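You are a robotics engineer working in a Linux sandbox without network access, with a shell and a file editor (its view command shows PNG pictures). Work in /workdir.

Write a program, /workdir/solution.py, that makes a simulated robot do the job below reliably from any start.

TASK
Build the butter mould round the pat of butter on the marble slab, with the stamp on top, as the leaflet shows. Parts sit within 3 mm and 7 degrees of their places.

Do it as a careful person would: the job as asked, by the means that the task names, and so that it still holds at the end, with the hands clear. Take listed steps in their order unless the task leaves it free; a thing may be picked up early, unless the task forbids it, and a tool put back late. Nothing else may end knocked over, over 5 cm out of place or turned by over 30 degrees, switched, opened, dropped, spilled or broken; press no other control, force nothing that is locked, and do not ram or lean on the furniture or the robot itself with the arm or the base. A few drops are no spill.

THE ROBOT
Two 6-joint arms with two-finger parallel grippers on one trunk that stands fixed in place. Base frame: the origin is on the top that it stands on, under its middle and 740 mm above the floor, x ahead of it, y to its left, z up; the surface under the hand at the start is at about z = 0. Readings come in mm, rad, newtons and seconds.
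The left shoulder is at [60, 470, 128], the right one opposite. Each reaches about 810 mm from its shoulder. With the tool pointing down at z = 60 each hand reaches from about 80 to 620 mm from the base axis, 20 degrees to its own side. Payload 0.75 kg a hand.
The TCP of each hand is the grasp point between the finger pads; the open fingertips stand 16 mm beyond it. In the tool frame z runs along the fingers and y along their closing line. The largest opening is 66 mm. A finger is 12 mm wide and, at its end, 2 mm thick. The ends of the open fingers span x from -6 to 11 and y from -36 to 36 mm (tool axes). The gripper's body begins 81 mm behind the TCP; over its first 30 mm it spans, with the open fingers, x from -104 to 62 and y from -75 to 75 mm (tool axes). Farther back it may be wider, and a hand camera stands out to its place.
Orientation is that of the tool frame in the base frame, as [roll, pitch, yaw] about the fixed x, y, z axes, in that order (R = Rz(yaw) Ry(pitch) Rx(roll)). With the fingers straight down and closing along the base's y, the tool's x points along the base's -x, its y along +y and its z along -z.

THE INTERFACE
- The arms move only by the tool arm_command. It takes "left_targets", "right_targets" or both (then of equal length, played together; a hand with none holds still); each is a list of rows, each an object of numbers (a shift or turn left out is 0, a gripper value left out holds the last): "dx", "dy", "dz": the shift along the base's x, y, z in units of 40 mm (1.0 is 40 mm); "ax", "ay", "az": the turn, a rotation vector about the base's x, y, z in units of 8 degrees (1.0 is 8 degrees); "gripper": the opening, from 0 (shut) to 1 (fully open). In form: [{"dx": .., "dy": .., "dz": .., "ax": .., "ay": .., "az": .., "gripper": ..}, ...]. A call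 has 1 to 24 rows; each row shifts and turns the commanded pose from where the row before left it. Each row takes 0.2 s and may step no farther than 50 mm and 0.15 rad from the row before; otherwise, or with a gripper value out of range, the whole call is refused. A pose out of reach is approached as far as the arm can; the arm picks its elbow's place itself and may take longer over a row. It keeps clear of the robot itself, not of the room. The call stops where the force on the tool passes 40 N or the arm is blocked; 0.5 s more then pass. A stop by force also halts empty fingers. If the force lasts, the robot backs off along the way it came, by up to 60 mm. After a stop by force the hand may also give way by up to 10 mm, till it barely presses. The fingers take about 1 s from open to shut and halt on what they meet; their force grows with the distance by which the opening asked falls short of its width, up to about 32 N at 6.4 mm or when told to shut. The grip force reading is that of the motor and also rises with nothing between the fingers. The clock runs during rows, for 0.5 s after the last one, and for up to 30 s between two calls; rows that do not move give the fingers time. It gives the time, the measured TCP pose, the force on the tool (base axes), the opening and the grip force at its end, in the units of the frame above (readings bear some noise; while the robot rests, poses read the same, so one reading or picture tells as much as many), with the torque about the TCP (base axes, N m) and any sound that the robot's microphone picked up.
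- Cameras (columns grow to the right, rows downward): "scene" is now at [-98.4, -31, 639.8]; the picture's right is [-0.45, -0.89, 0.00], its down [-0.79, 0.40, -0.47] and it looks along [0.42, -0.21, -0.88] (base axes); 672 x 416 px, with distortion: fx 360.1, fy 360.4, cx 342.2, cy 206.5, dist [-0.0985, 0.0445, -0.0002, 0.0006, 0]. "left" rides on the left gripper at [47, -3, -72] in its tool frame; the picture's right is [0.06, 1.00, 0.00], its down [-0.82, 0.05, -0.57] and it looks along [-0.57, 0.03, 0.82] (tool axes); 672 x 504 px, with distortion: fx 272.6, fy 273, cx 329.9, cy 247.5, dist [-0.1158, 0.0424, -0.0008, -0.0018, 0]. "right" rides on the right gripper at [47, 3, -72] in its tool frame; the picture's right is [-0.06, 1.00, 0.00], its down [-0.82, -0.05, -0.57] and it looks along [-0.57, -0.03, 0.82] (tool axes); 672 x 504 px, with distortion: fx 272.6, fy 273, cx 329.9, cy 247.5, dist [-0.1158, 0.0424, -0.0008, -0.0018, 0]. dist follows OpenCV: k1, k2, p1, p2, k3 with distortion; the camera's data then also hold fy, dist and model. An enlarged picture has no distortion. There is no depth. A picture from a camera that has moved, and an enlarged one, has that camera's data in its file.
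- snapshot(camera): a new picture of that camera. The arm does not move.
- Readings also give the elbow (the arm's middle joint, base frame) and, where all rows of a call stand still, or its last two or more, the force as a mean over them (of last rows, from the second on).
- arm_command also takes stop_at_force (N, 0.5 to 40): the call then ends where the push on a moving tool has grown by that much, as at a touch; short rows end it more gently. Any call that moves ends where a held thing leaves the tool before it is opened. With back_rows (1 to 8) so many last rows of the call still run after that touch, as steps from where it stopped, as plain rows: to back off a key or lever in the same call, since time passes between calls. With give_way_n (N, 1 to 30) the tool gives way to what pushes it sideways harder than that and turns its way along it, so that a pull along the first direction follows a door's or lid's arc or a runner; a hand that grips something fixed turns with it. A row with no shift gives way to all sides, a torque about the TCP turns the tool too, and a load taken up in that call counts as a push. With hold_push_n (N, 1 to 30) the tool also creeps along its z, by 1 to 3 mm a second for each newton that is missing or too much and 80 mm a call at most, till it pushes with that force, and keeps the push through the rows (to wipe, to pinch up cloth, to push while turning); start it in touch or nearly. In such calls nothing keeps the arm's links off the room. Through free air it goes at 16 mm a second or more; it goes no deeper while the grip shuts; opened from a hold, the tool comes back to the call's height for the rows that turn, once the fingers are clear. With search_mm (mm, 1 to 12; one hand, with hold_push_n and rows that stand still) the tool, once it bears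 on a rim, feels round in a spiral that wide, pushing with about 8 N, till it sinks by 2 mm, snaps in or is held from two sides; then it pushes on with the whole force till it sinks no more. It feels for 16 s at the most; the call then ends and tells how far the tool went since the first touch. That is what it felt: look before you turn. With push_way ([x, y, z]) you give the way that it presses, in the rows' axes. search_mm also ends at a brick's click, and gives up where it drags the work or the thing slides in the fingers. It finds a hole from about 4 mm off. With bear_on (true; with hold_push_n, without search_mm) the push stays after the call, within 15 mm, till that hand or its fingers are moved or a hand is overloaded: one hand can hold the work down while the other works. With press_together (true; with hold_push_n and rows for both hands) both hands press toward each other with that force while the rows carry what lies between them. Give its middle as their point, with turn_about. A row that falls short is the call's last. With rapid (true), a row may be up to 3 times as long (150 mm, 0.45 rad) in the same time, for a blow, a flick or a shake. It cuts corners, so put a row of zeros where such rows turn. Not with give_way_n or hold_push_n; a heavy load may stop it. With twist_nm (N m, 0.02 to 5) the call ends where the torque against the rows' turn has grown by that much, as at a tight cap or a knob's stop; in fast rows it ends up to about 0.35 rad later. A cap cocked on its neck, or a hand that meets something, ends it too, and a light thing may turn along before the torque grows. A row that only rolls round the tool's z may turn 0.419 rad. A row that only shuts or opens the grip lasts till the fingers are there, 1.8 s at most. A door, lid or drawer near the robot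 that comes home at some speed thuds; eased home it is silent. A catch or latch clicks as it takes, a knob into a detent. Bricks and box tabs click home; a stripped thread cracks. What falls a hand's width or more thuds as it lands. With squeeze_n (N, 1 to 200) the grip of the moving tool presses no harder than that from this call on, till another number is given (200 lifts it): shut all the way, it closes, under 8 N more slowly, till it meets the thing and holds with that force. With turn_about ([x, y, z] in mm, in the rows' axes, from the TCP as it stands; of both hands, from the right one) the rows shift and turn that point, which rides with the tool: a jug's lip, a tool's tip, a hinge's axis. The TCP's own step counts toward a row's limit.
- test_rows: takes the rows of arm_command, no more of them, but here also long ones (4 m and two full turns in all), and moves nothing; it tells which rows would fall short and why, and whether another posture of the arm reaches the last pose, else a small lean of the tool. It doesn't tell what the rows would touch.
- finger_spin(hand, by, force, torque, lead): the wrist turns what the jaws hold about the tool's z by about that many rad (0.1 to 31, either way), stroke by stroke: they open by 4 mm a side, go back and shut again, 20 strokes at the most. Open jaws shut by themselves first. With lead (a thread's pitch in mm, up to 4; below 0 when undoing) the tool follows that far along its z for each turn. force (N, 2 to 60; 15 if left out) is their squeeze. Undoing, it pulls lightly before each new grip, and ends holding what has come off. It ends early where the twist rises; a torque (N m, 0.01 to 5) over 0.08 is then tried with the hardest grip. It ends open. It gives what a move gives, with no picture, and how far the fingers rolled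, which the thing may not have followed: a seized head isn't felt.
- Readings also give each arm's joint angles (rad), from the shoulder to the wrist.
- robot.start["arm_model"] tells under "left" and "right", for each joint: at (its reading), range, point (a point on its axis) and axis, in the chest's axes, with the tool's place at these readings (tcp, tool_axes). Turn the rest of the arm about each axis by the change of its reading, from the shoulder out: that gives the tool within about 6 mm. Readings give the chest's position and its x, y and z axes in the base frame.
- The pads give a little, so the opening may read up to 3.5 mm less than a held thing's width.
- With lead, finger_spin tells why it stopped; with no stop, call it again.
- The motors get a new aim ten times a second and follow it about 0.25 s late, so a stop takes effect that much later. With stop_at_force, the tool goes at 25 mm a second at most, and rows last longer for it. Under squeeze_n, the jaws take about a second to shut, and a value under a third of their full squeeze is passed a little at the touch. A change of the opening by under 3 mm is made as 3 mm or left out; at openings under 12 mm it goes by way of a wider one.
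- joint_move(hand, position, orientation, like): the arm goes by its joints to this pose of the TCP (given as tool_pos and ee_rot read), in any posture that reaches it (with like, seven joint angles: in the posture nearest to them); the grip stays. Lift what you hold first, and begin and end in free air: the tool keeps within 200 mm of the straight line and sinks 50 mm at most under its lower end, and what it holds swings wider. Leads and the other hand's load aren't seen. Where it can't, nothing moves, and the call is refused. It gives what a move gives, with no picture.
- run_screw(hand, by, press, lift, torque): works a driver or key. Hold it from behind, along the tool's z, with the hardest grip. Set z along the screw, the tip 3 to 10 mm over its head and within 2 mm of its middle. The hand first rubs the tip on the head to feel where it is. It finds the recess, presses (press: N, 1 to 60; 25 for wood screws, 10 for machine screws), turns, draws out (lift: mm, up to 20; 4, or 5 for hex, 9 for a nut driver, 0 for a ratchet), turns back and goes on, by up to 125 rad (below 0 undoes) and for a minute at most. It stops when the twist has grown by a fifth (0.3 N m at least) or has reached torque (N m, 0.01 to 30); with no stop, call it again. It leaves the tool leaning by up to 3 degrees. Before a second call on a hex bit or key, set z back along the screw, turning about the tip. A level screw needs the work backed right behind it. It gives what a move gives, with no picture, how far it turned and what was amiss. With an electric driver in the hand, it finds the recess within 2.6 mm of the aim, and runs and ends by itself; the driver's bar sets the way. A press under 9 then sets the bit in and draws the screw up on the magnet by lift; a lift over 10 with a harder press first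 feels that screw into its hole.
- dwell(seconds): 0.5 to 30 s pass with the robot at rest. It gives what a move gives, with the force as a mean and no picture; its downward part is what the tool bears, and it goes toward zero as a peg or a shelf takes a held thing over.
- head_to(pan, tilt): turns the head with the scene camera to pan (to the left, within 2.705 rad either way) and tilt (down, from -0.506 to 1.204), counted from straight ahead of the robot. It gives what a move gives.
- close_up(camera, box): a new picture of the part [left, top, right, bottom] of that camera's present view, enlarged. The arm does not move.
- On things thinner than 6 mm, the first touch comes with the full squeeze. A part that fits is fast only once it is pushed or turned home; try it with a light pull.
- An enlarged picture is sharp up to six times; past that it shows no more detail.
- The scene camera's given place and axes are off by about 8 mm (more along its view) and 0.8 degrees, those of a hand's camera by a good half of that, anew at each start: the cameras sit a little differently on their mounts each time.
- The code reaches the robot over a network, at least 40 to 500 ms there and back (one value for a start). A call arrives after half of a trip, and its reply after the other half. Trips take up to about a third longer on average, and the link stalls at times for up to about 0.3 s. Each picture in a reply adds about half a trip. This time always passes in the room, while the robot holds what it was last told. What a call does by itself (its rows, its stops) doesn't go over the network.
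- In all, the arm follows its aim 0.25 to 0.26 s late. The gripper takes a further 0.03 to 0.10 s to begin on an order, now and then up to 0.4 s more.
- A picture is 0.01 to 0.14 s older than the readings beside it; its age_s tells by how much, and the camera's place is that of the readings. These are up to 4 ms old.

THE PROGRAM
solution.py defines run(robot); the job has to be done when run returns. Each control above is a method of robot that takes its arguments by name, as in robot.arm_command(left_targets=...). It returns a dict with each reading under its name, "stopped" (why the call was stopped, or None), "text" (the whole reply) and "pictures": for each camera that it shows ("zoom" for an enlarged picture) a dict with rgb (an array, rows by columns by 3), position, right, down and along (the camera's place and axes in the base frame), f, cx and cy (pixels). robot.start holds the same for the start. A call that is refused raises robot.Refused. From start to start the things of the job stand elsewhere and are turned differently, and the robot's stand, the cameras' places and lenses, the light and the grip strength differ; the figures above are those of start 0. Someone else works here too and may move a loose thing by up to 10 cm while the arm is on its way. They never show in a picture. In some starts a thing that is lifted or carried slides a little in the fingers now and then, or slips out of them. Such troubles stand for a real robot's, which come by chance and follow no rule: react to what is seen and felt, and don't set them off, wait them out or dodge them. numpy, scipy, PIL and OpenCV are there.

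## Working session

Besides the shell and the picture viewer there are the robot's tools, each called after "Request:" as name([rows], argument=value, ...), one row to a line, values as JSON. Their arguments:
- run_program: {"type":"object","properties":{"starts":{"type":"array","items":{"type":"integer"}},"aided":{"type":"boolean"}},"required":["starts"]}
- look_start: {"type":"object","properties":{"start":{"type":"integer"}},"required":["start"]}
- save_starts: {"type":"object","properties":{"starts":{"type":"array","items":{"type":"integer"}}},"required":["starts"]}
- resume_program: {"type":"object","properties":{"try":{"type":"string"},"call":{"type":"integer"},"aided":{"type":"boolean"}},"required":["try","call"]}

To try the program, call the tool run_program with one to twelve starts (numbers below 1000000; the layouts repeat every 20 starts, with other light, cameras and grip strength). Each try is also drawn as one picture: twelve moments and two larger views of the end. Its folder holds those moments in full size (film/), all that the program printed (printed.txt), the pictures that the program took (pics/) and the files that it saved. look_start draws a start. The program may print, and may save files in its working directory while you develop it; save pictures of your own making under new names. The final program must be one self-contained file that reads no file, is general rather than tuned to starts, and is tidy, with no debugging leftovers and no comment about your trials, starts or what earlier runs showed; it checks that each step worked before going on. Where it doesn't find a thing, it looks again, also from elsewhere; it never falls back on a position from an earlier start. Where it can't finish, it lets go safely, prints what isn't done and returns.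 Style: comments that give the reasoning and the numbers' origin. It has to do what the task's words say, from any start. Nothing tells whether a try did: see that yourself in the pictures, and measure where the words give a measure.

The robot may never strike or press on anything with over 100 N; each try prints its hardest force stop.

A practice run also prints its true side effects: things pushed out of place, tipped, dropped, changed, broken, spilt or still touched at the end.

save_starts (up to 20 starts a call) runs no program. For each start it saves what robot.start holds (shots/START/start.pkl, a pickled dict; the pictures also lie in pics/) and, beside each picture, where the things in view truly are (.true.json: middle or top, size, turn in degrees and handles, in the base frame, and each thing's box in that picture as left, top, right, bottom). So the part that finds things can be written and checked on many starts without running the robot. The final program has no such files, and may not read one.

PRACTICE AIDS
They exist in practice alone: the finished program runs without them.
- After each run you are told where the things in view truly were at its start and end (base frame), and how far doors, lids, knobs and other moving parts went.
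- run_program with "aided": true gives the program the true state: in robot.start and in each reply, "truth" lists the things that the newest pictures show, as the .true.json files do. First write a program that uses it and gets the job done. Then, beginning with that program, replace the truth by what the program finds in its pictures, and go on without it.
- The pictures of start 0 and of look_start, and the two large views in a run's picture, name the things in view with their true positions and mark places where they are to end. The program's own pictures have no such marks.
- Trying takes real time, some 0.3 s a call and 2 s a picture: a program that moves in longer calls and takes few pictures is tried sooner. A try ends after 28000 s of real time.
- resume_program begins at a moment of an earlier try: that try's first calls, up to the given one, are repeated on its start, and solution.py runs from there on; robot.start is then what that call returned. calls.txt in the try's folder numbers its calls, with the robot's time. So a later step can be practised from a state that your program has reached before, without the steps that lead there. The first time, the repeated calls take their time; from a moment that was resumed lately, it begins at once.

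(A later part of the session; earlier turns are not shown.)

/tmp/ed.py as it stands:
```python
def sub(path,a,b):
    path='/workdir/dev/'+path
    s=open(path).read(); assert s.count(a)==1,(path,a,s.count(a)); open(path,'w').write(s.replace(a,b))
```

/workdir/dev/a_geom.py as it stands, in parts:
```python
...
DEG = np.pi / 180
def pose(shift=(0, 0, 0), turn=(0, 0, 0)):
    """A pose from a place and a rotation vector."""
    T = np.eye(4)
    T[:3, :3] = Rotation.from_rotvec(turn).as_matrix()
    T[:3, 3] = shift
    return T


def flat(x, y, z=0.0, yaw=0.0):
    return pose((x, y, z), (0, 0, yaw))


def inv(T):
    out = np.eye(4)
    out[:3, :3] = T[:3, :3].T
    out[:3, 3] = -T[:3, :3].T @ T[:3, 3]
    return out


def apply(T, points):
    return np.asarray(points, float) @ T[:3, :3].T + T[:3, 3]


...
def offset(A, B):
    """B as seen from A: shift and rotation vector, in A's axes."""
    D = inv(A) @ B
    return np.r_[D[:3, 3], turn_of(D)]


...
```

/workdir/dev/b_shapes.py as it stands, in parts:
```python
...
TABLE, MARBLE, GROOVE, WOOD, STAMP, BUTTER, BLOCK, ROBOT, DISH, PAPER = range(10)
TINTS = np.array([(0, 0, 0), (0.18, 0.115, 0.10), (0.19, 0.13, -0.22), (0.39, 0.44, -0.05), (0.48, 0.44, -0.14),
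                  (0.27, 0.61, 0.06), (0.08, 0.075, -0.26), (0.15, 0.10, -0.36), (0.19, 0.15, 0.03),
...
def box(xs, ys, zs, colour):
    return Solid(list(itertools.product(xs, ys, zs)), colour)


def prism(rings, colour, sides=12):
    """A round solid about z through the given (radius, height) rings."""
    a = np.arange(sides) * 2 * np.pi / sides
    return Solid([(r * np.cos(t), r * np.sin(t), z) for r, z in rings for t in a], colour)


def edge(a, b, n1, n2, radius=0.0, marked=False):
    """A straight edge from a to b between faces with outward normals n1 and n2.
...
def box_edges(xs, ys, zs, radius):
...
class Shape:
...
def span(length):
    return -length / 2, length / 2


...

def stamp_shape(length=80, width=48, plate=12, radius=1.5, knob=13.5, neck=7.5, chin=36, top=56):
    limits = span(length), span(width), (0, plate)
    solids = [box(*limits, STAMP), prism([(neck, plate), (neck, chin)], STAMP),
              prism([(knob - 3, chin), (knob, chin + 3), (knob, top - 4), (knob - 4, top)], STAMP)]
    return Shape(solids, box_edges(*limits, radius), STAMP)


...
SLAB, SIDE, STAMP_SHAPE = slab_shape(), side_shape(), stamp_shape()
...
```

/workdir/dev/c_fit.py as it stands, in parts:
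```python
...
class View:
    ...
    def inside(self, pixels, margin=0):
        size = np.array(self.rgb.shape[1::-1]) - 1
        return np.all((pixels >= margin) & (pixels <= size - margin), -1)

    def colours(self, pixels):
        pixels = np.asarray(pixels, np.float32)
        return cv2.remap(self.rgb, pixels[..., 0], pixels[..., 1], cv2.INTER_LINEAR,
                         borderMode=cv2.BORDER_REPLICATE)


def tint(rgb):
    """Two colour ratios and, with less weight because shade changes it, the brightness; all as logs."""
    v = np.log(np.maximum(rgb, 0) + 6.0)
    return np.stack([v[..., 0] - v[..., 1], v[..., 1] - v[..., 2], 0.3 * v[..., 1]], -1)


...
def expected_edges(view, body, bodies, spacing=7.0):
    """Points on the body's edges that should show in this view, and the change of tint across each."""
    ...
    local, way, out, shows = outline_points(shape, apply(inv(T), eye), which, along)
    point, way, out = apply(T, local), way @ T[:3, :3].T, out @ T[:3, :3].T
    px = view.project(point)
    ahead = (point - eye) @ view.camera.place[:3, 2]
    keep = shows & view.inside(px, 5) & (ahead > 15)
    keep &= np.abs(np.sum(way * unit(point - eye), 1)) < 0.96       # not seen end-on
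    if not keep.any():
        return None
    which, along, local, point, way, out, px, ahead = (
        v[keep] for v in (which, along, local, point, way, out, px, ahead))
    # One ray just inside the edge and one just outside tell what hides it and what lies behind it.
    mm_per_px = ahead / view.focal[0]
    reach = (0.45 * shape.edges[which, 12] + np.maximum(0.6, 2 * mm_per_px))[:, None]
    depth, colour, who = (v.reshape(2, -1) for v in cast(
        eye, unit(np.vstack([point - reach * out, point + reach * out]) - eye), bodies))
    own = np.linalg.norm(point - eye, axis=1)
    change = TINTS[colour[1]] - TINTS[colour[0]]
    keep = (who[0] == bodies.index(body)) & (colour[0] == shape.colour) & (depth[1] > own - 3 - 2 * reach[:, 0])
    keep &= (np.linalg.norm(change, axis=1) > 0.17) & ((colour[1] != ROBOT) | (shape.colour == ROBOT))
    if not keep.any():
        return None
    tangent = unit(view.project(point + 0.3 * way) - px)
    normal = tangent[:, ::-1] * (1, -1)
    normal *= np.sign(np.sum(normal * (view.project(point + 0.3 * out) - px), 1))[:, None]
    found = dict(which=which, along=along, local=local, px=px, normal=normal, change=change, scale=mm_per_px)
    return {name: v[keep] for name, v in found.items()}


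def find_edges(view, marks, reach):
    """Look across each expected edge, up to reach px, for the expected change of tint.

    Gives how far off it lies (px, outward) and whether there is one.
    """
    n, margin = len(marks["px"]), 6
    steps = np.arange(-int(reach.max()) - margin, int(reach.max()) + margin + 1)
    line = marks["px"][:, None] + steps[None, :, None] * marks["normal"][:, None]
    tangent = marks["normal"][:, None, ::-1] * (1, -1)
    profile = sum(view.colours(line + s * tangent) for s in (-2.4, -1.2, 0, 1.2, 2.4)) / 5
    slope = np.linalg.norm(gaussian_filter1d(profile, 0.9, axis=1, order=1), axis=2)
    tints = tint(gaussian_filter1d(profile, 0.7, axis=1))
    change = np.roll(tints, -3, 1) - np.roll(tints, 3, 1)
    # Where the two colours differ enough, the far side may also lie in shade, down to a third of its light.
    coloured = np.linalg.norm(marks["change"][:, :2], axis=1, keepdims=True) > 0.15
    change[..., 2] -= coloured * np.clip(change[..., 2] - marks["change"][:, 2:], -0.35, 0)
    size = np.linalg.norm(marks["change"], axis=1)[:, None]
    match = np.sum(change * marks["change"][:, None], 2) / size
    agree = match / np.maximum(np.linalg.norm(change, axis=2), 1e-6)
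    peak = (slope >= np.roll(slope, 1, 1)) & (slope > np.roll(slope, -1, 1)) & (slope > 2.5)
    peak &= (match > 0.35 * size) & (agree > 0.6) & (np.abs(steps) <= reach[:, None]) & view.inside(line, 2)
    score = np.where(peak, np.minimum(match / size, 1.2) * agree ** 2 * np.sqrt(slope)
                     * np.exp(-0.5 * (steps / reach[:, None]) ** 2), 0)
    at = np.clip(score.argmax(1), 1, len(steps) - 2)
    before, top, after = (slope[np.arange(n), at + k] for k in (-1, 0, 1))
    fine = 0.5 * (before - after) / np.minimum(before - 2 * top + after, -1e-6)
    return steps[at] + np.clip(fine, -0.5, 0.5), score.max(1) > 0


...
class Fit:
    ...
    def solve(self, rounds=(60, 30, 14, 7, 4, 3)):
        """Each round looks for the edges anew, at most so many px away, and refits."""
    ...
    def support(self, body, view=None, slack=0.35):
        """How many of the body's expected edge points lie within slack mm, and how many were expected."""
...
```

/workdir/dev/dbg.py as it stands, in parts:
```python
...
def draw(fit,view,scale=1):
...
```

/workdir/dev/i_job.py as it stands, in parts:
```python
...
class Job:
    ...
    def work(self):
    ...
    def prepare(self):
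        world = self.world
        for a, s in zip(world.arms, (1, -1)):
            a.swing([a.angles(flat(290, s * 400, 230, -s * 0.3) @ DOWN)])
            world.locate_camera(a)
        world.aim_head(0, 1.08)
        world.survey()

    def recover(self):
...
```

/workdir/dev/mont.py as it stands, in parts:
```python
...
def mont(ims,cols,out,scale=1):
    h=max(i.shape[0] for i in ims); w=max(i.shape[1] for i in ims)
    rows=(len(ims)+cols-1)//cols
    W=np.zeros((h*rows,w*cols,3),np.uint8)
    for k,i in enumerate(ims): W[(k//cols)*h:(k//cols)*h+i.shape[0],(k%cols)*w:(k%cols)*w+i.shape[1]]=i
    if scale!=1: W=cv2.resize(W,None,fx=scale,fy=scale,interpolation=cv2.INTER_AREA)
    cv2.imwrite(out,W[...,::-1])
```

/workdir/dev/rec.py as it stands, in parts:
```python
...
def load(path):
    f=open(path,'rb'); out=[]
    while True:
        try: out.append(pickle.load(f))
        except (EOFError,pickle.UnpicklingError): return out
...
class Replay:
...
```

View /tmp/m.jpg

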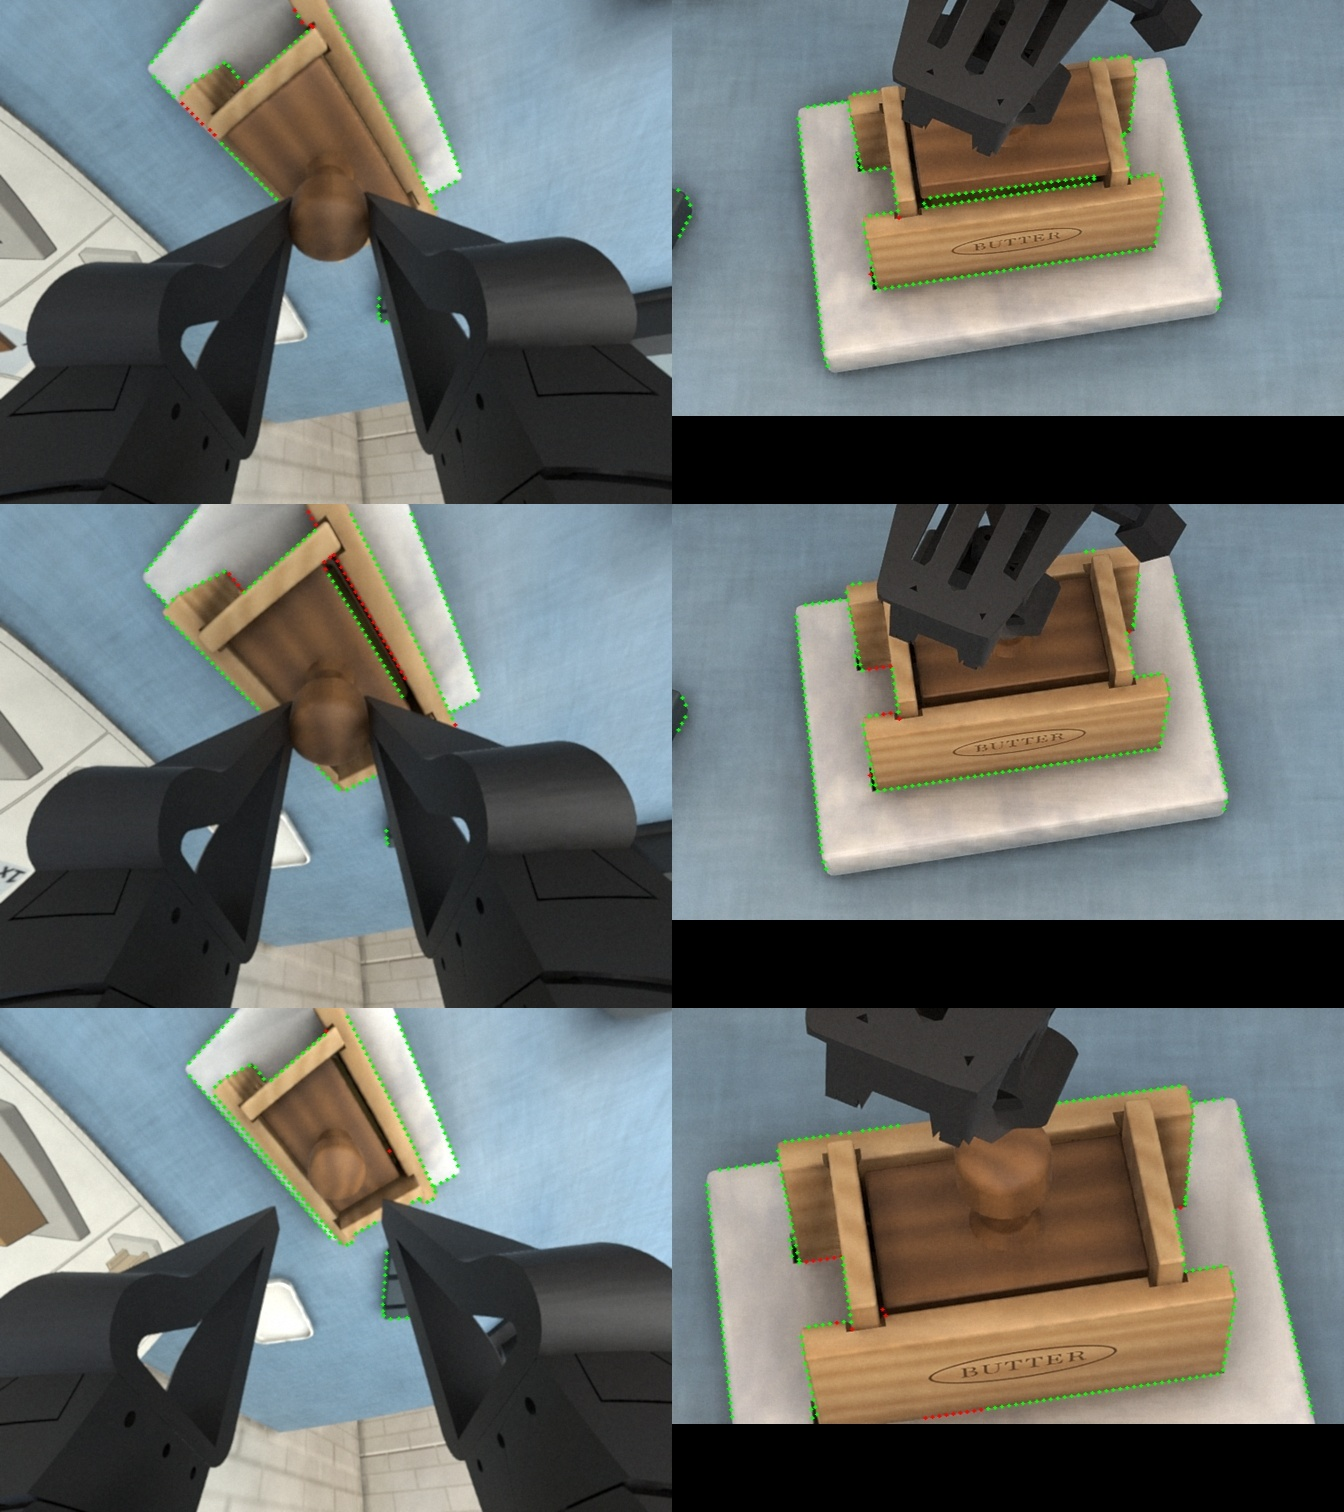

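```bash
cd /workdir/runs; grep -E "^\[(159|16[0-6]|25[3-9])\]" 016_start12/log.txt | cut -c1-250; grep -E "^\[(27[0-9]|336)\]" 016_start5/log.txt | cut -c1-250; python3 - <<'E'
import cv2,numpy as np,glob
a=[cv2.imread(sorted(glob.glob(p))[0]) for p in('016_start12/dbg_159*','016_start12/dbg_257*','016_start5/dbg_27*')]
cv2.imwrite('/tmp/m.jpg',np.vstack([a[0],np.hstack(a[1:])]))
E
cat > /tmp/tr.py <<'E'
"""truth in the slab's frame over a run"""
import sys; sys.path.insert(0,'/workdir/dev')
from a_geom import *
from rec import load
L=load(sys.argv[1]+'/rec.pkl'); S=None; last=None
for i,(n,k,r) in enumerate(L):
    tr=r.get('truth') or []
    for t in tr:
        if 'slab' in t['name']: S=flat(*t['centre'][:2],0,t['yaw']*DEG); sy=t['yaw']
    for t in tr:
        if sys.argv[2] in t['name'] and S is not None:
            v=(tuple(t['centre']),t['yaw'],t['tilt'])
            if v!=last: print(i,t['name'],apply(inv(S),t['centre']).round(1),t['yaw']-sy,t['tilt'])
            last=v
E
python3 /tmp/tr.py 016_start5 "pat of"; python3 /tmp/tr.py 016_start3 "pat of"; python3 /tmp/tr.py 016_start12 "pat of"
```

```text
[159]   look left surprise [ 0.07  0.49 -0.69 -0.05 -0.05  0.06] slab:91/92,111/115 block:25/35,12/16 side:31/32,37/37 side:47/51,53/57 end:10/21,10/22 end:35/35,0/0 butter:32/33,52/53 ABSENT short end
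[159]   look left surprise [ 0.2   0.36 -0.74 -0.09 -0.13  0.03] slab:94/95,105/115 block:25/35,12/16 side:31/32,37/37 side:48/51,53/57 end:10/19,9/20 end:35/35,0/0 butter:32/33,52/53 ABSENT short end
[159] SETBACK not seen where expected: short end
[160] route 0 0 0.12 12.0 [40, 40]
[163] fit slab(132, 136) long side(56, 57) long side(52, 52) short end(10, 18) pat of butter(39, 39)
[164] fit long block(106, 130)
[165] fit small block(83, 86) short end(53, 53)
[166] fit stamp(93, 93)
[166] PLAN short end left 0.7 True [232.06 -30.54  23.99]
[166] route 0 0 0.12 12.0 [40, 40]
[253]   look right surprise [-0.57  0.32 -1.02  0.08 -0.06 -0.04] slab:72/73,131/147 block:13/13,0/0 side:36/36,63/63 side:32/32,37/38 end:6/6,12/14 end:11/11,8/8 stamp:0/1,0/0 ABSENT stamp
[253]       TRUTH butter stamp [232.0, 12.0, 88.0] yaw -81.0 tilt 0
[253]   look right surprise [-0.72  0.13 -0.92  0.03  0.01 -0.05] slab:72/73,140/147 block:13/13,0/0 side:36/36,63/63 side:32/32,37/37 end:6/6,12/13 end:11/11,8/8 stamp:8/14,0/0 ABSENT stamp
[253] SETBACK not seen where expected: stamp
[254] route 0 0 0.12 12.0 [40, 40]
[257] fit slab(128, 131) long side(55, 55) long side(26, 26) short end(9, 9) short end(6, 6) pat of butter(0, 0) stamp(0, 0)
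[258] fit long block(105, 130)
[259] fit small block(117, 125)
[259] SETBACK no arm can bring the short end
[272] fit slab(129, 132) long side(52, 52) long side(46, 47) short end(12, 22) short end(12, 12) pat of butter(31, 31)
[272]       TRUTH butter stamp [281.0, -402.0, 219.0] yaw -132.0 tilt 11
[273] fit long block(89, 112)
[274] fit small block(65, 109)
[274] route 0 0 0.12 12.0 [40, 40]
[277]   look right surprise [-0.13  0.66 -0.59 -0.14  0.06 -0.03] slab:34/34,95/96 block:0/0,22/35 block:44/44,3/5 side:0/0,15/16 side:38/42,40/41 end:3/5,4/10 end:1/2,10/10 butter:1/1,17/17 stamp:49/49,29/31 
[277]       TRUTH butter stamp [161.0, 18.0, 163.0] yaw -86.0 tilt 1
[278]     move [-1.01  1.07 -0.08  0.54  0.07  0.14]
[336]   look left surprise [ 0.53  0.47 -0.13 -0.06 -0.09 -0.12] slab:24/24,61/62 side:36/43,25/26 side:7/8,14/15 end:0/0,7/8 end:2/3,0/0 butter:6/10,6/8 stamp:0/7,18/35 ABSENT short end
[336]       TRUTH short mould end [155.0, 106.0, 58.0] yaw -84.0 tilt 3
[336]       TRUTH short mould end [163.0, 17.0, 58.0] yaw -84.0 tilt 1
[336]   look left surprise [ 0.61  1.12  0.01  0.35 -0.24  0.21] slab:24/24,64/65 side:35/41,26/26 side:7/8,14/15 end:0/0,6/8 end:2/5,0/0 butter:6/9,6/8 stamp:0/7,19/32 ABSENT short end
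[336] SETBACK not seen where expected: short end
0 pat of butter [-168.4  144.1   22. ] 1.0 0
24 pat of butter [-169.4  143.2   22. ] 1.0 0
25 pat of butter [-170.5  142.2   60. ] 0.0 0
28 pat of butter [ 3.  -0.2 87. ] 1.0 2
31 pat of butter [ 0.1  1.  56. ] 1.0 3
34 pat of butter [ 1.  -0.1 49. ] 0.0 2
37 pat of butter [-0.1 -1.  43. ] 0.0 2
40 pat of butter [-0.1 -1.  42. ] 0.0 0
69 pat of butter [-1.1 -0.9 42. ] 0.0 0
115 pat of butter [-0.3 -4.  43. ] 0.0 2
116 pat of butter [-0.2 -3.  42. ] 0.0 0
292 pat of butter [-0.2 -3.  42. ] 1.0 0
0 pat of butter [-178.8  173.6   22. ] -21.0 0
24 pat of butter [-179.9  172.8   22. ] -22.0 0
25 pat of butter [-181.1  170.9   57. ] -22.0 1
27 pat of butter [-181.1  170.9   58. ] -22.0 1
28 pat of butter [ 3.  -0.3 83. ] 0.0 2
31 pat of butter [ 0.2  2.  59. ] 0.0 2
34 pat of butter [ 0.1  1.  49. ] 0.0 2
35 pat of butter [-1.1 -0.9 46. ] 1.0 2
36 pat of butter [-0.2 -2.  45. ] 0.0 2
37 pat of butter [ 2.2  1.8 49. ] 0.0 2
40 pat of butter [ 0.1  1.  48. ] 0.0 2
42 pat of butter [-0.9  1.1 48. ] 0.0 2
43 pat of butter [-1.9  1.2 42. ] 0.0 0
46 pat of butter [-2.9  1.3 46. ] 0.0 1
47 pat of butter [-0.9  1.1 46. ] 0.0 2
50 pat of butter [ 0.  0. 44.] 1.0 2
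53 pat of butter [-1.   0.1 42. ] 1.0 0
84 pat of butter [-1.   0.1 42. ] 0.0 0
126 pat of butter [-1.1 -0.9 42. ] 0.0 0
140 pat of butter [-0.1 -1.  42. ] 0.0 0
141 pat of butter [-0.2 -2.  42. ] 0.0 0
0 pat of butter [ 155.4 -214.    22. ] -197.0 0
25 pat of butter [ 155.6 -213.    22. ] -197.0 0
26 pat of butter [ 155.8 -212.    57. ] -197.0 1
28 pat of butter [ 155.8 -212.    58. ] -197.0 1
29 pat of butter [-1.5  3.3 86. ] -181.0 1
32 pat of butter [-0.2 -1.  60. ] -180.0 1
35 pat of butter [ 0.2  1.  50. ] -180.0 1
36 pat of butter [ 0.2  1.  49. ] -180.0 1
38 pat of butter [-0.8  1.1 45. ] -180.0 1
41 pat of butter [-0.8  1.1 42. ] -180.0 0
73 pat of butter [-1.1 -0.8 42. ] -180.0 0
112 pat of butter [-1.   0.2 42. ] -180.0 0
113 pat of butter [-2.   0.3 42. ] -180.0 0
```

View /tmp/m.jpg

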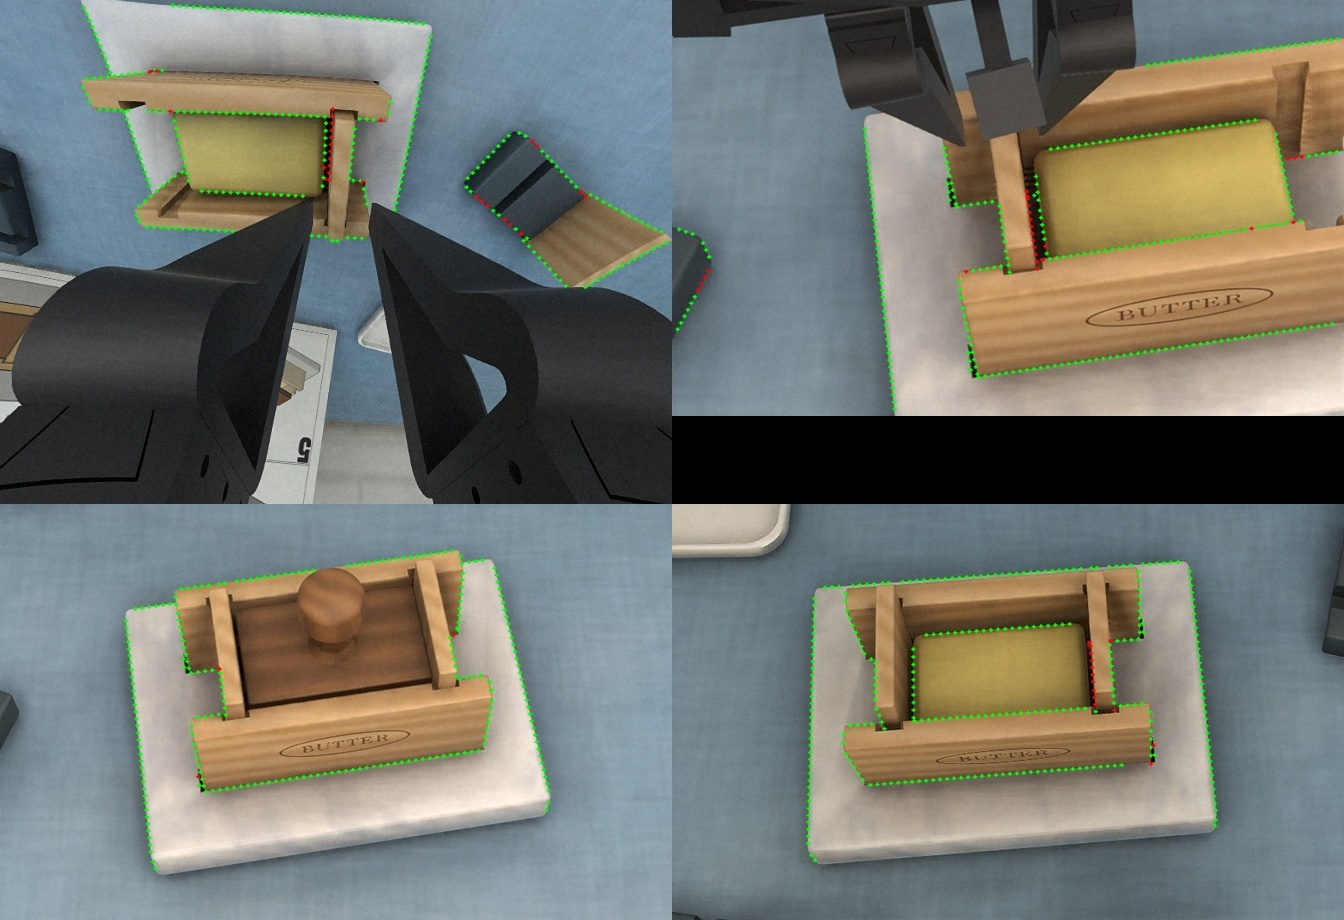

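```bash
cd /workdir; rm -rf /tmp/d013; mkdir -p /tmp/dump && cat > /tmp/t8.py <<'E'
import sys; sys.path.insert(0,'/workdir/dev')
from i_job import *
from rec import Replay, End
import pickle, copy
run,first=sys.argv[1],int(sys.argv[2])
DEBUG.out='/tmp/dump'; DEBUG.save=False
def look(w,arm,fit,views,near,absent):
    if DEBUG.robot.n>=first: pickle.dump((fit,near),open(f'/tmp/dump/{run}_{DEBUG.robot.n:03d}.pkl','wb'))
DEBUG.look=look
robot=DEBUG.robot=Replay(f'/workdir/runs/{run}/rec.pkl'); j=Job(robot)
j.prepare()
for k in range(3):
    try:
        if k: j.recover()
        j.work()
    except Setback as e: print(e,robot.n)
    except End as e: print(e); break
E
python3 /tmp/t8.py 016_start12 145 & python3 /tmp/t8.py 016_start5 200; wait; ls /tmp/dump | wc -l
cat > /tmp/t10.py <<'E'
import sys; sys.path.insert(0,'/workdir/dev')
from i_job import *
import pickle,glob,collections,c_fit
c_fit.TINTS[STAMP]=(0.55,0.46,-0.2)
stats=collections.defaultdict(list)
names='TABLE MARBLE GROOVE WOOD STAMP BUTTER BLOCK ROBOT DISH PAPER'.split()
for f in sorted(glob.glob('/tmp/dump/*.pkl')):
    fit,near=pickle.load(open(f,'rb'))
    for v in fit.views:
      for b in near:
        m=expected_edges(v,b,fit.bodies)
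        if m is None: continue
        px=m['px']
        c=tint(v.colours((px+3*m['normal'])[None])[0])-tint(v.colours((px-3*m['normal'])[None])[0])
        back=np.linalg.norm((m['change']+TINTS[b.shape.colour])[:,None]-TINTS,axis=2).argmin(1)
        for k,cc in zip(back,c): stats[b.shape.colour,k,'head' if 'head' in v.camera.name else 'hand'].append(cc)
for (a,b,c),v in sorted(stats.items()):
    v=np.array(v)
    if len(v)>30 and (STAMP in (a,b)):
        print(f'{names[a]:7s}{names[b]:7s}{c} n={len(v):5d}',np.percentile(v,[15,50,85],axis=0).T.round(2).tolist())
E
python3 /tmp/t10.py
```

```text
not seen where expected: short end 159
not seen where expected: stamp 253
no arm can bring the short end 259
not seen where expected: stamp 241
not seen where expected: stamp 268
not seen where expected: short end 336
60
WOOD   STAMP  hand n=  179 [[0.06, 0.09, 0.14], [-0.03, 0.03, 0.12], [-0.37, -0.28, -0.1]]
WOOD   STAMP  head n=  160 [[0.04, 0.11, 0.17], [0.03, 0.13, 0.22], [-0.47, -0.42, 0.17]]
STAMP  TABLE  hand n=  786 [[-0.49, -0.45, -0.4], [-0.45, -0.4, -0.35], [0.0, 0.09, 0.18]]
STAMP  TABLE  head n=  621 [[-0.5, -0.45, -0.32], [-0.46, -0.39, -0.24], [0.02, 0.1, 0.15]]
STAMP  MARBLE hand n=  124 [[-0.28, -0.24, -0.19], [-0.31, -0.23, -0.18], [0.01, 0.17, 0.22]]
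STAMP  MARBLE head n=  261 [[-0.32, -0.26, -0.03], [-0.39, -0.32, -0.02], [-0.19, 0.12, 0.21]]
STAMP  WOOD   hand n=  630 [[-0.1, -0.05, 0.01], [-0.05, 0.01, 0.1], [-0.15, 0.0, 0.1]]
STAMP  WOOD   head n=  295 [[-0.12, -0.08, -0.03], [-0.1, -0.02, 0.05], [-0.08, 0.07, 0.13]]
STAMP  BUTTER hand n=  396 [[-0.19, -0.14, -0.05], [0.12, 0.24, 0.37], [-0.32, -0.21, -0.02]]
STAMP  BUTTER head n=  345 [[-0.24, -0.21, -0.16], [0.11, 0.17, 0.26], [-0.15, -0.02, 0.1]]
STAMP  BLOCK  hand n=   69 [[-0.43, -0.0, 0.02], [-0.36, -0.01, 0.01], [-0.17, -0.01, 0.04]]
```

```bash
cd /workdir; python3 - <<'E'
import sys; sys.path.insert(0,'/tmp')
from ed import sub
sub('b_shapes.py','''(0.48, 0.44, -0.14),''','''(0.48, 0.45, -0.15),''')
sub('b_shapes.py','''def stamp_shape(length=80, width=48, plate=12, radius=1.5, knob=13.5, neck=7.5, chin=36, top=56):
    limits = span(length), span(width), (0, plate)
    solids = [box(*limits, STAMP), prism([(neck, plate), (neck, chin)], STAMP),
              prism([(knob - 3, chin), (knob, chin + 3), (knob, top - 4), (knob - 4, top)], STAMP)]
    return Shape(solids, box_edges(*limits, radius), STAMP)
''','''def stamp_shape(length=80, width=48, plate=12, radius=1.5, knob=13.5, neck=7.5, chin=36, top=56, crown=4.0):
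    limits = span(length), span(width), (0, plate)
    solids = [box(*limits, STAMP), prism([(neck, plate), (neck, chin)], STAMP),
              prism([(knob - 3, chin), (knob, chin + 3), (knob, top - crown), (knob - crown, top)], STAMP)]
    edges = box_edges(*limits, radius)
    for angle in np.arange(0, 360, 24) * DEG:       # the knob's rounded rim, in short straight pieces
        out, along = pose(turn=(0, 0, angle))[:3, :2].T
        middle = knob * out + (0, 0, top)
        edges.append(edge(middle - 2 * along, middle + 2 * along, out, (0, 0, 1), crown))
    return Shape(solids, edges, STAMP)
''')
sub('c_fit.py','''(np.linalg.norm(change, axis=1) > 0.17)''','''(np.linalg.norm(change, axis=1) > 0.13)''')
sub('c_fit.py','''    found = dict(which=which, along=along, local=local, px=px, normal=normal, change=change, scale=mm_per_px)
''','''    crack = (colour[1] != TABLE) & (shape.colour in (WOOD, STAMP))      # may border on a dark gap in the mould
    found = dict(which=which, local=local, px=px, normal=normal, change=change, crack=crack, scale=mm_per_px)
''')
sub('c_fit.py','''    which, along, local, point, way, out, px, ahead = (
        v[keep] for v in (which, along, local, point, way, out, px, ahead))
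''','''    which, local, point, way, out, px, ahead = (v[keep] for v in (which, local, point, way, out, px, ahead))
''')
sub('c_fit.py','''    # Where the two colours differ enough,''','''    crack = marks["crack"][:, None] & (change[..., 2] < -0.22)
    # Where the two colours differ enough,''')
sub('c_fit.py','''    peak &= (match > 0.35 * size) & (agree > 0.6) & (np.abs(steps) <= reach[:, None]) & view.inside(line, 2)
    score = np.where(peak, np.minimum(match / size, 1.2) * agree ** 2 * np.sqrt(slope)
                     * np.exp(-0.5 * (steps / reach[:, None]) ** 2), 0)
''','''    peak &= (np.abs(steps) <= reach[:, None]) & view.inside(line, 2)
    likeness = np.where((match > 0.35 * size) & (agree > 0.6), np.minimum(match / size, 1.2) * agree ** 2, 0)
    score = peak * np.maximum(likeness, 0.4 * crack) * np.sqrt(slope) * np.exp(-0.5 * (steps / reach[:, None]) ** 2)
''')
E
cat > /tmp/t11.py <<'E'
import sys; sys.path.insert(0,'/workdir/dev')
from i_job import *
from dbg import draw; from mont import mont
import pickle,glob
ims=[]
for f in sys.argv[1:]:
    fit,near=pickle.load(open(f'/tmp/dump/{f}.pkl','rb'))
    for b in fit.bodies:
        if b.name=='stamp': b.shape=STAMP_SHAPE
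    a=[fit.support(b,None,.5) for b in near]; T=[b.T for b in near]
    fit.solve((8,6,4,3)); print(f,[(b.name[-4:],x,fit.support(b,None,.5),offset(t,b.T)[:3].round(1).tolist()) for b,x,t in zip(near,a,T) if x[1] or b.name=='stamp'])
    for v,b,m in fit.seen:
        if b.name=='stamp':
            k=(m['which']>=12)&m['found']
            print('   knob',v.camera.name,(m['left']*m['scale'])[k].round(1))
    ims+=[draw(fit,v) for v in fit.views]
mont(ims,2,'/tmp/m.jpg')
E
ls /tmp/dump | tr '\n' ' '; python3 /tmp/t11.py 016_start12_213 016_start12_224 016_start12_253
```

```text
016_start12_149.pkl 016_start12_152.pkl 016_start12_155.pkl 016_start12_159.pkl 016_start12_170.pkl 016_start12_173.pkl 016_start12_176.pkl 016_start12_180.pkl 016_start12_184.pkl 016_start12_189.pkl 016_start12_194.pkl 016_start12_197.pkl 016_start12_200.pkl 016_start12_204.pkl 016_start12_210.pkl 016_start12_213.pkl 016_start12_217.pkl 016_start12_221.pkl 016_start12_224.pkl 016_start12_228.pkl 016_start12_234.pkl 016_start12_238.pkl 016_start12_243.pkl 016_start12_246.pkl 016_start12_249.pkl 016_start12_253.pkl 016_start5_202.pkl 016_start5_206.pkl 016_start5_211.pkl 016_start5_214.pkl 016_start5_217.pkl 016_start5_221.pkl 016_start5_224.pkl 016_start5_227.pkl 016_start5_233.pkl 016_start5_236.pkl 016_start5_241.pkl 016_start5_250.pkl 016_start5_254.pkl 016_start5_260.pkl 016_start5_263.pkl 016_start5_268.pkl 016_start5_277.pkl 016_start5_280.pkl 016_start5_285.pkl 016_start5_288.pkl 016_start5_291.pkl 016_start5_294.pkl 016_start5_297.pkl 016_start5_301.pkl 016_start5_307.pkl 016_start5_310.pkl 016_start5_314.pkl 016_start5_318.pkl 016_start5_321.pkl 016_start5_325.pkl 016_start5_330.pkl 016_start5_333.pkl 016_start5_336.pkl log.txt 016_start12_213 [('lock', (31, 32), (30, 31), [-0.3, -0.9,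 0.0]), ('tamp', (147, 149), (157, 161), [0.0, -0.0, -0.0])]
   knob right camera [ 0.2 -0.  -0.  -0.1 -0.1 -0.1 -0.1 -0.1 -0. ]
   knob head camera []
016_start12_224 [('slab', (169, 172), (168, 172), [-0.0, 0.0, 0.0]), ('lock', (22, 23), (22, 23), [-0.0, -0.0, -0.0]), ('side', (36, 37), (36, 37), [0.0, 0.1, -0.0]), ('side', (78, 79), (79, 79), [-0.0, -0.0, -0.1]), (' end', (10, 17), (16, 18), [-0.3, 0.0, 0.2]), (' end', (28, 31), (31, 31), [0.0, 0.0, -0.0]), ('tter', (5, 5), (5, 5), [0.0, 0.0, 0.0]), ('tamp', (73, 74), (102, 112), [-0.1, 0.4, -0.1])]
   knob right camera [ 0.   0.  -0.  -0.  -0.1 -0.  -0.  -0.  -0.  -0. ]
   knob head camera []
016_start12_253 [('slab', (212, 220), (217, 221), [-0.0, 0.0, 0.0]), ('lock', (13, 13), (13, 13), [-1.0, -0.1, -0.0]), ('side', (99, 99), (99, 99), [0.0, 0.1, -0.1]), ('side', (69, 69), (106, 106), [-0.0, -0.2, -0.2]), (' end', (18, 19), (29, 30), [-0.1, 0.1, -1.3]), (' end', (19, 19), (33, 34), [0.1, -0.7, 0.3]), ('tamp', (8, 14), (81, 119), [-0.5, -1.6, 8.1])]
   knob right camera [ 0.8  0.1 -0.4 -0.2  1.1 -0.  -0.1 -0.4 -0.1]
   knob head camera [0.5]
```

View /tmp/m.jpg

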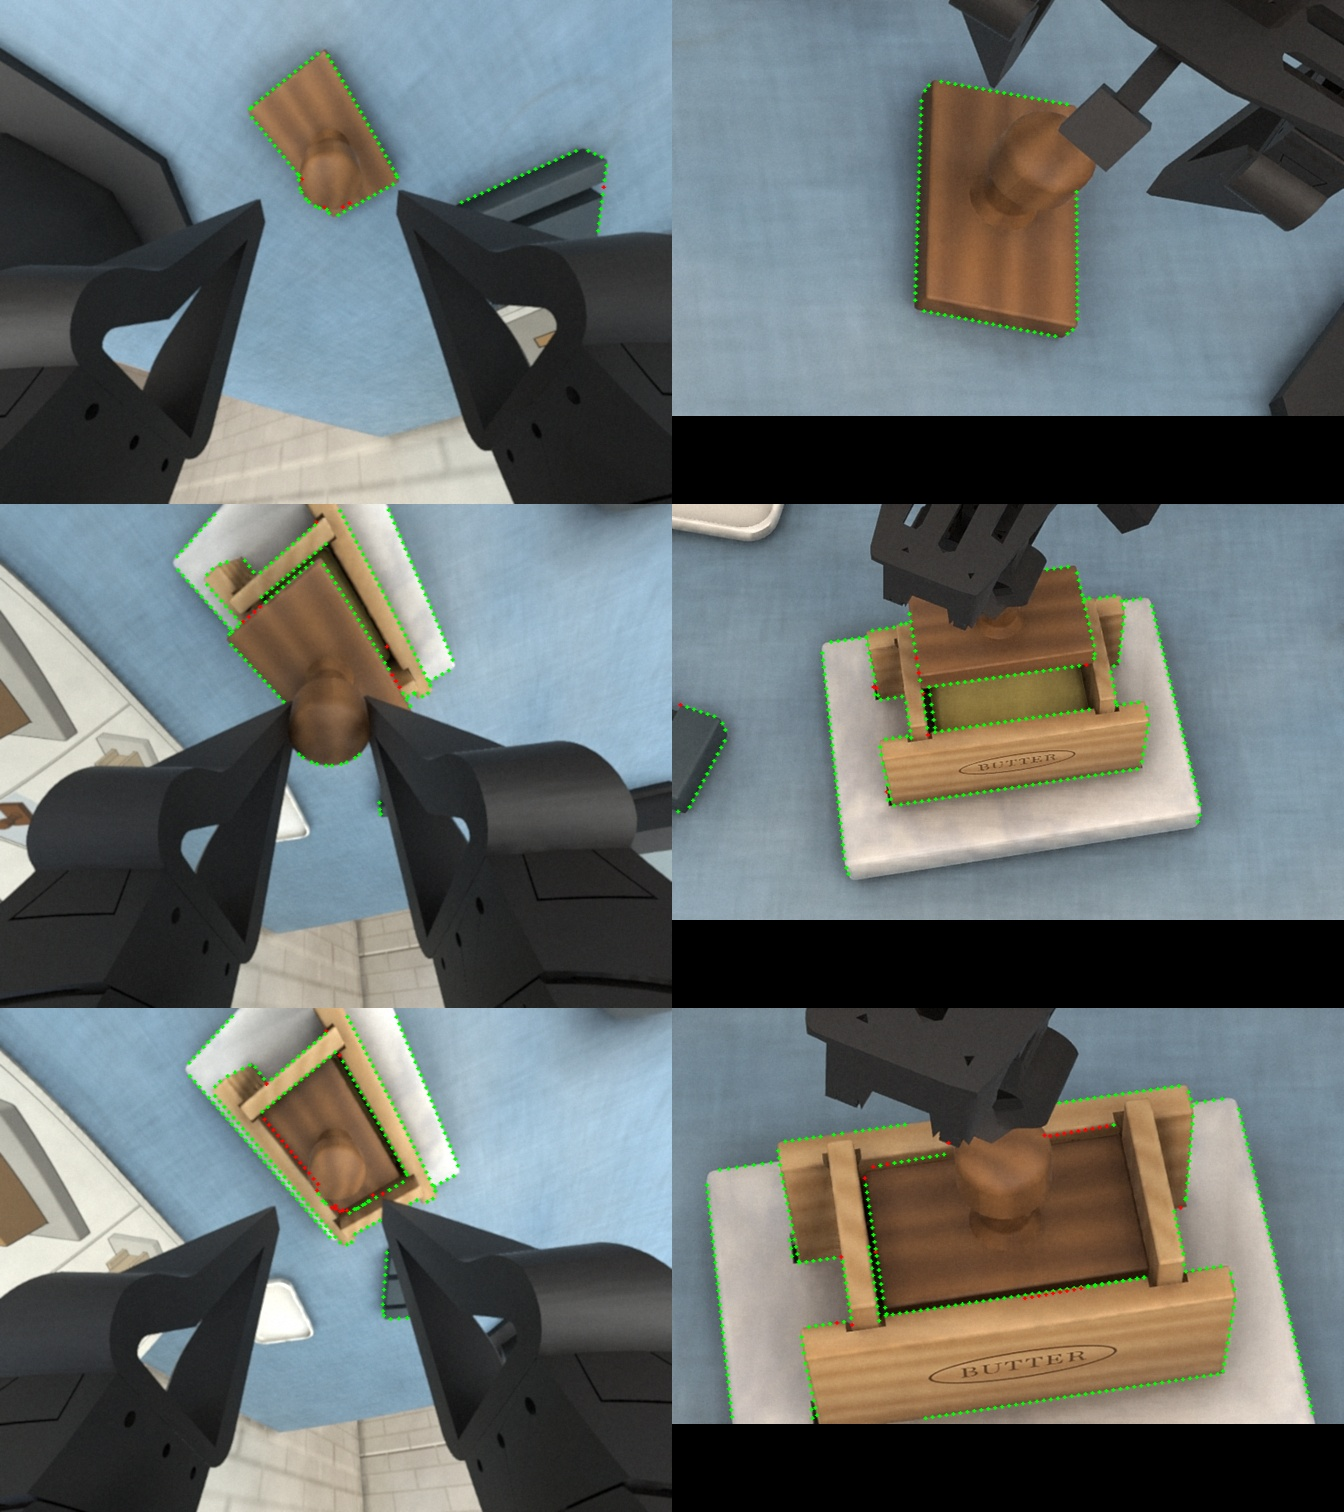

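```bash
cd /workdir; ls; wc -l dev/*.py; cat solution.py
```

```text
dev
pics
runs
shots
solution.py
start0
   67 dev/a_geom.py
  161 dev/b_shapes.py
  290 dev/c_fit.py
   63 dev/calib.py
   44 dev/d_kin.py
   34 dev/dbg.py
   28 dev/devbug.py
  111 dev/e_find.py
  189 dev/f_arm.py
  225 dev/g_world.py
  163 dev/h_plan.py
  284 dev/i_job.py
    8 dev/mont.py
   29 dev/rec.py
   38 dev/xlib.py
 1734 total
import sys; sys.path.insert(0,'/workdir/dev')
from i_job import *
from rec import Rec
import time
def run(robot):
    t0=time.time()
    robot=DEBUG.robot=Rec(robot); j=Job(robot); w=j.world
    j.prepare()
    for k in range(3):
        try:
            if k: j.recover()
            j.work()
            for a in w.arms: j.park(a)
            w.survey()
            print('to do',j.to_do())
            break
        except Setback as e: print('SETBACK',robot.n,e); DEBUG.say('SETBACK',e)
    print(time.time()-t0)
```

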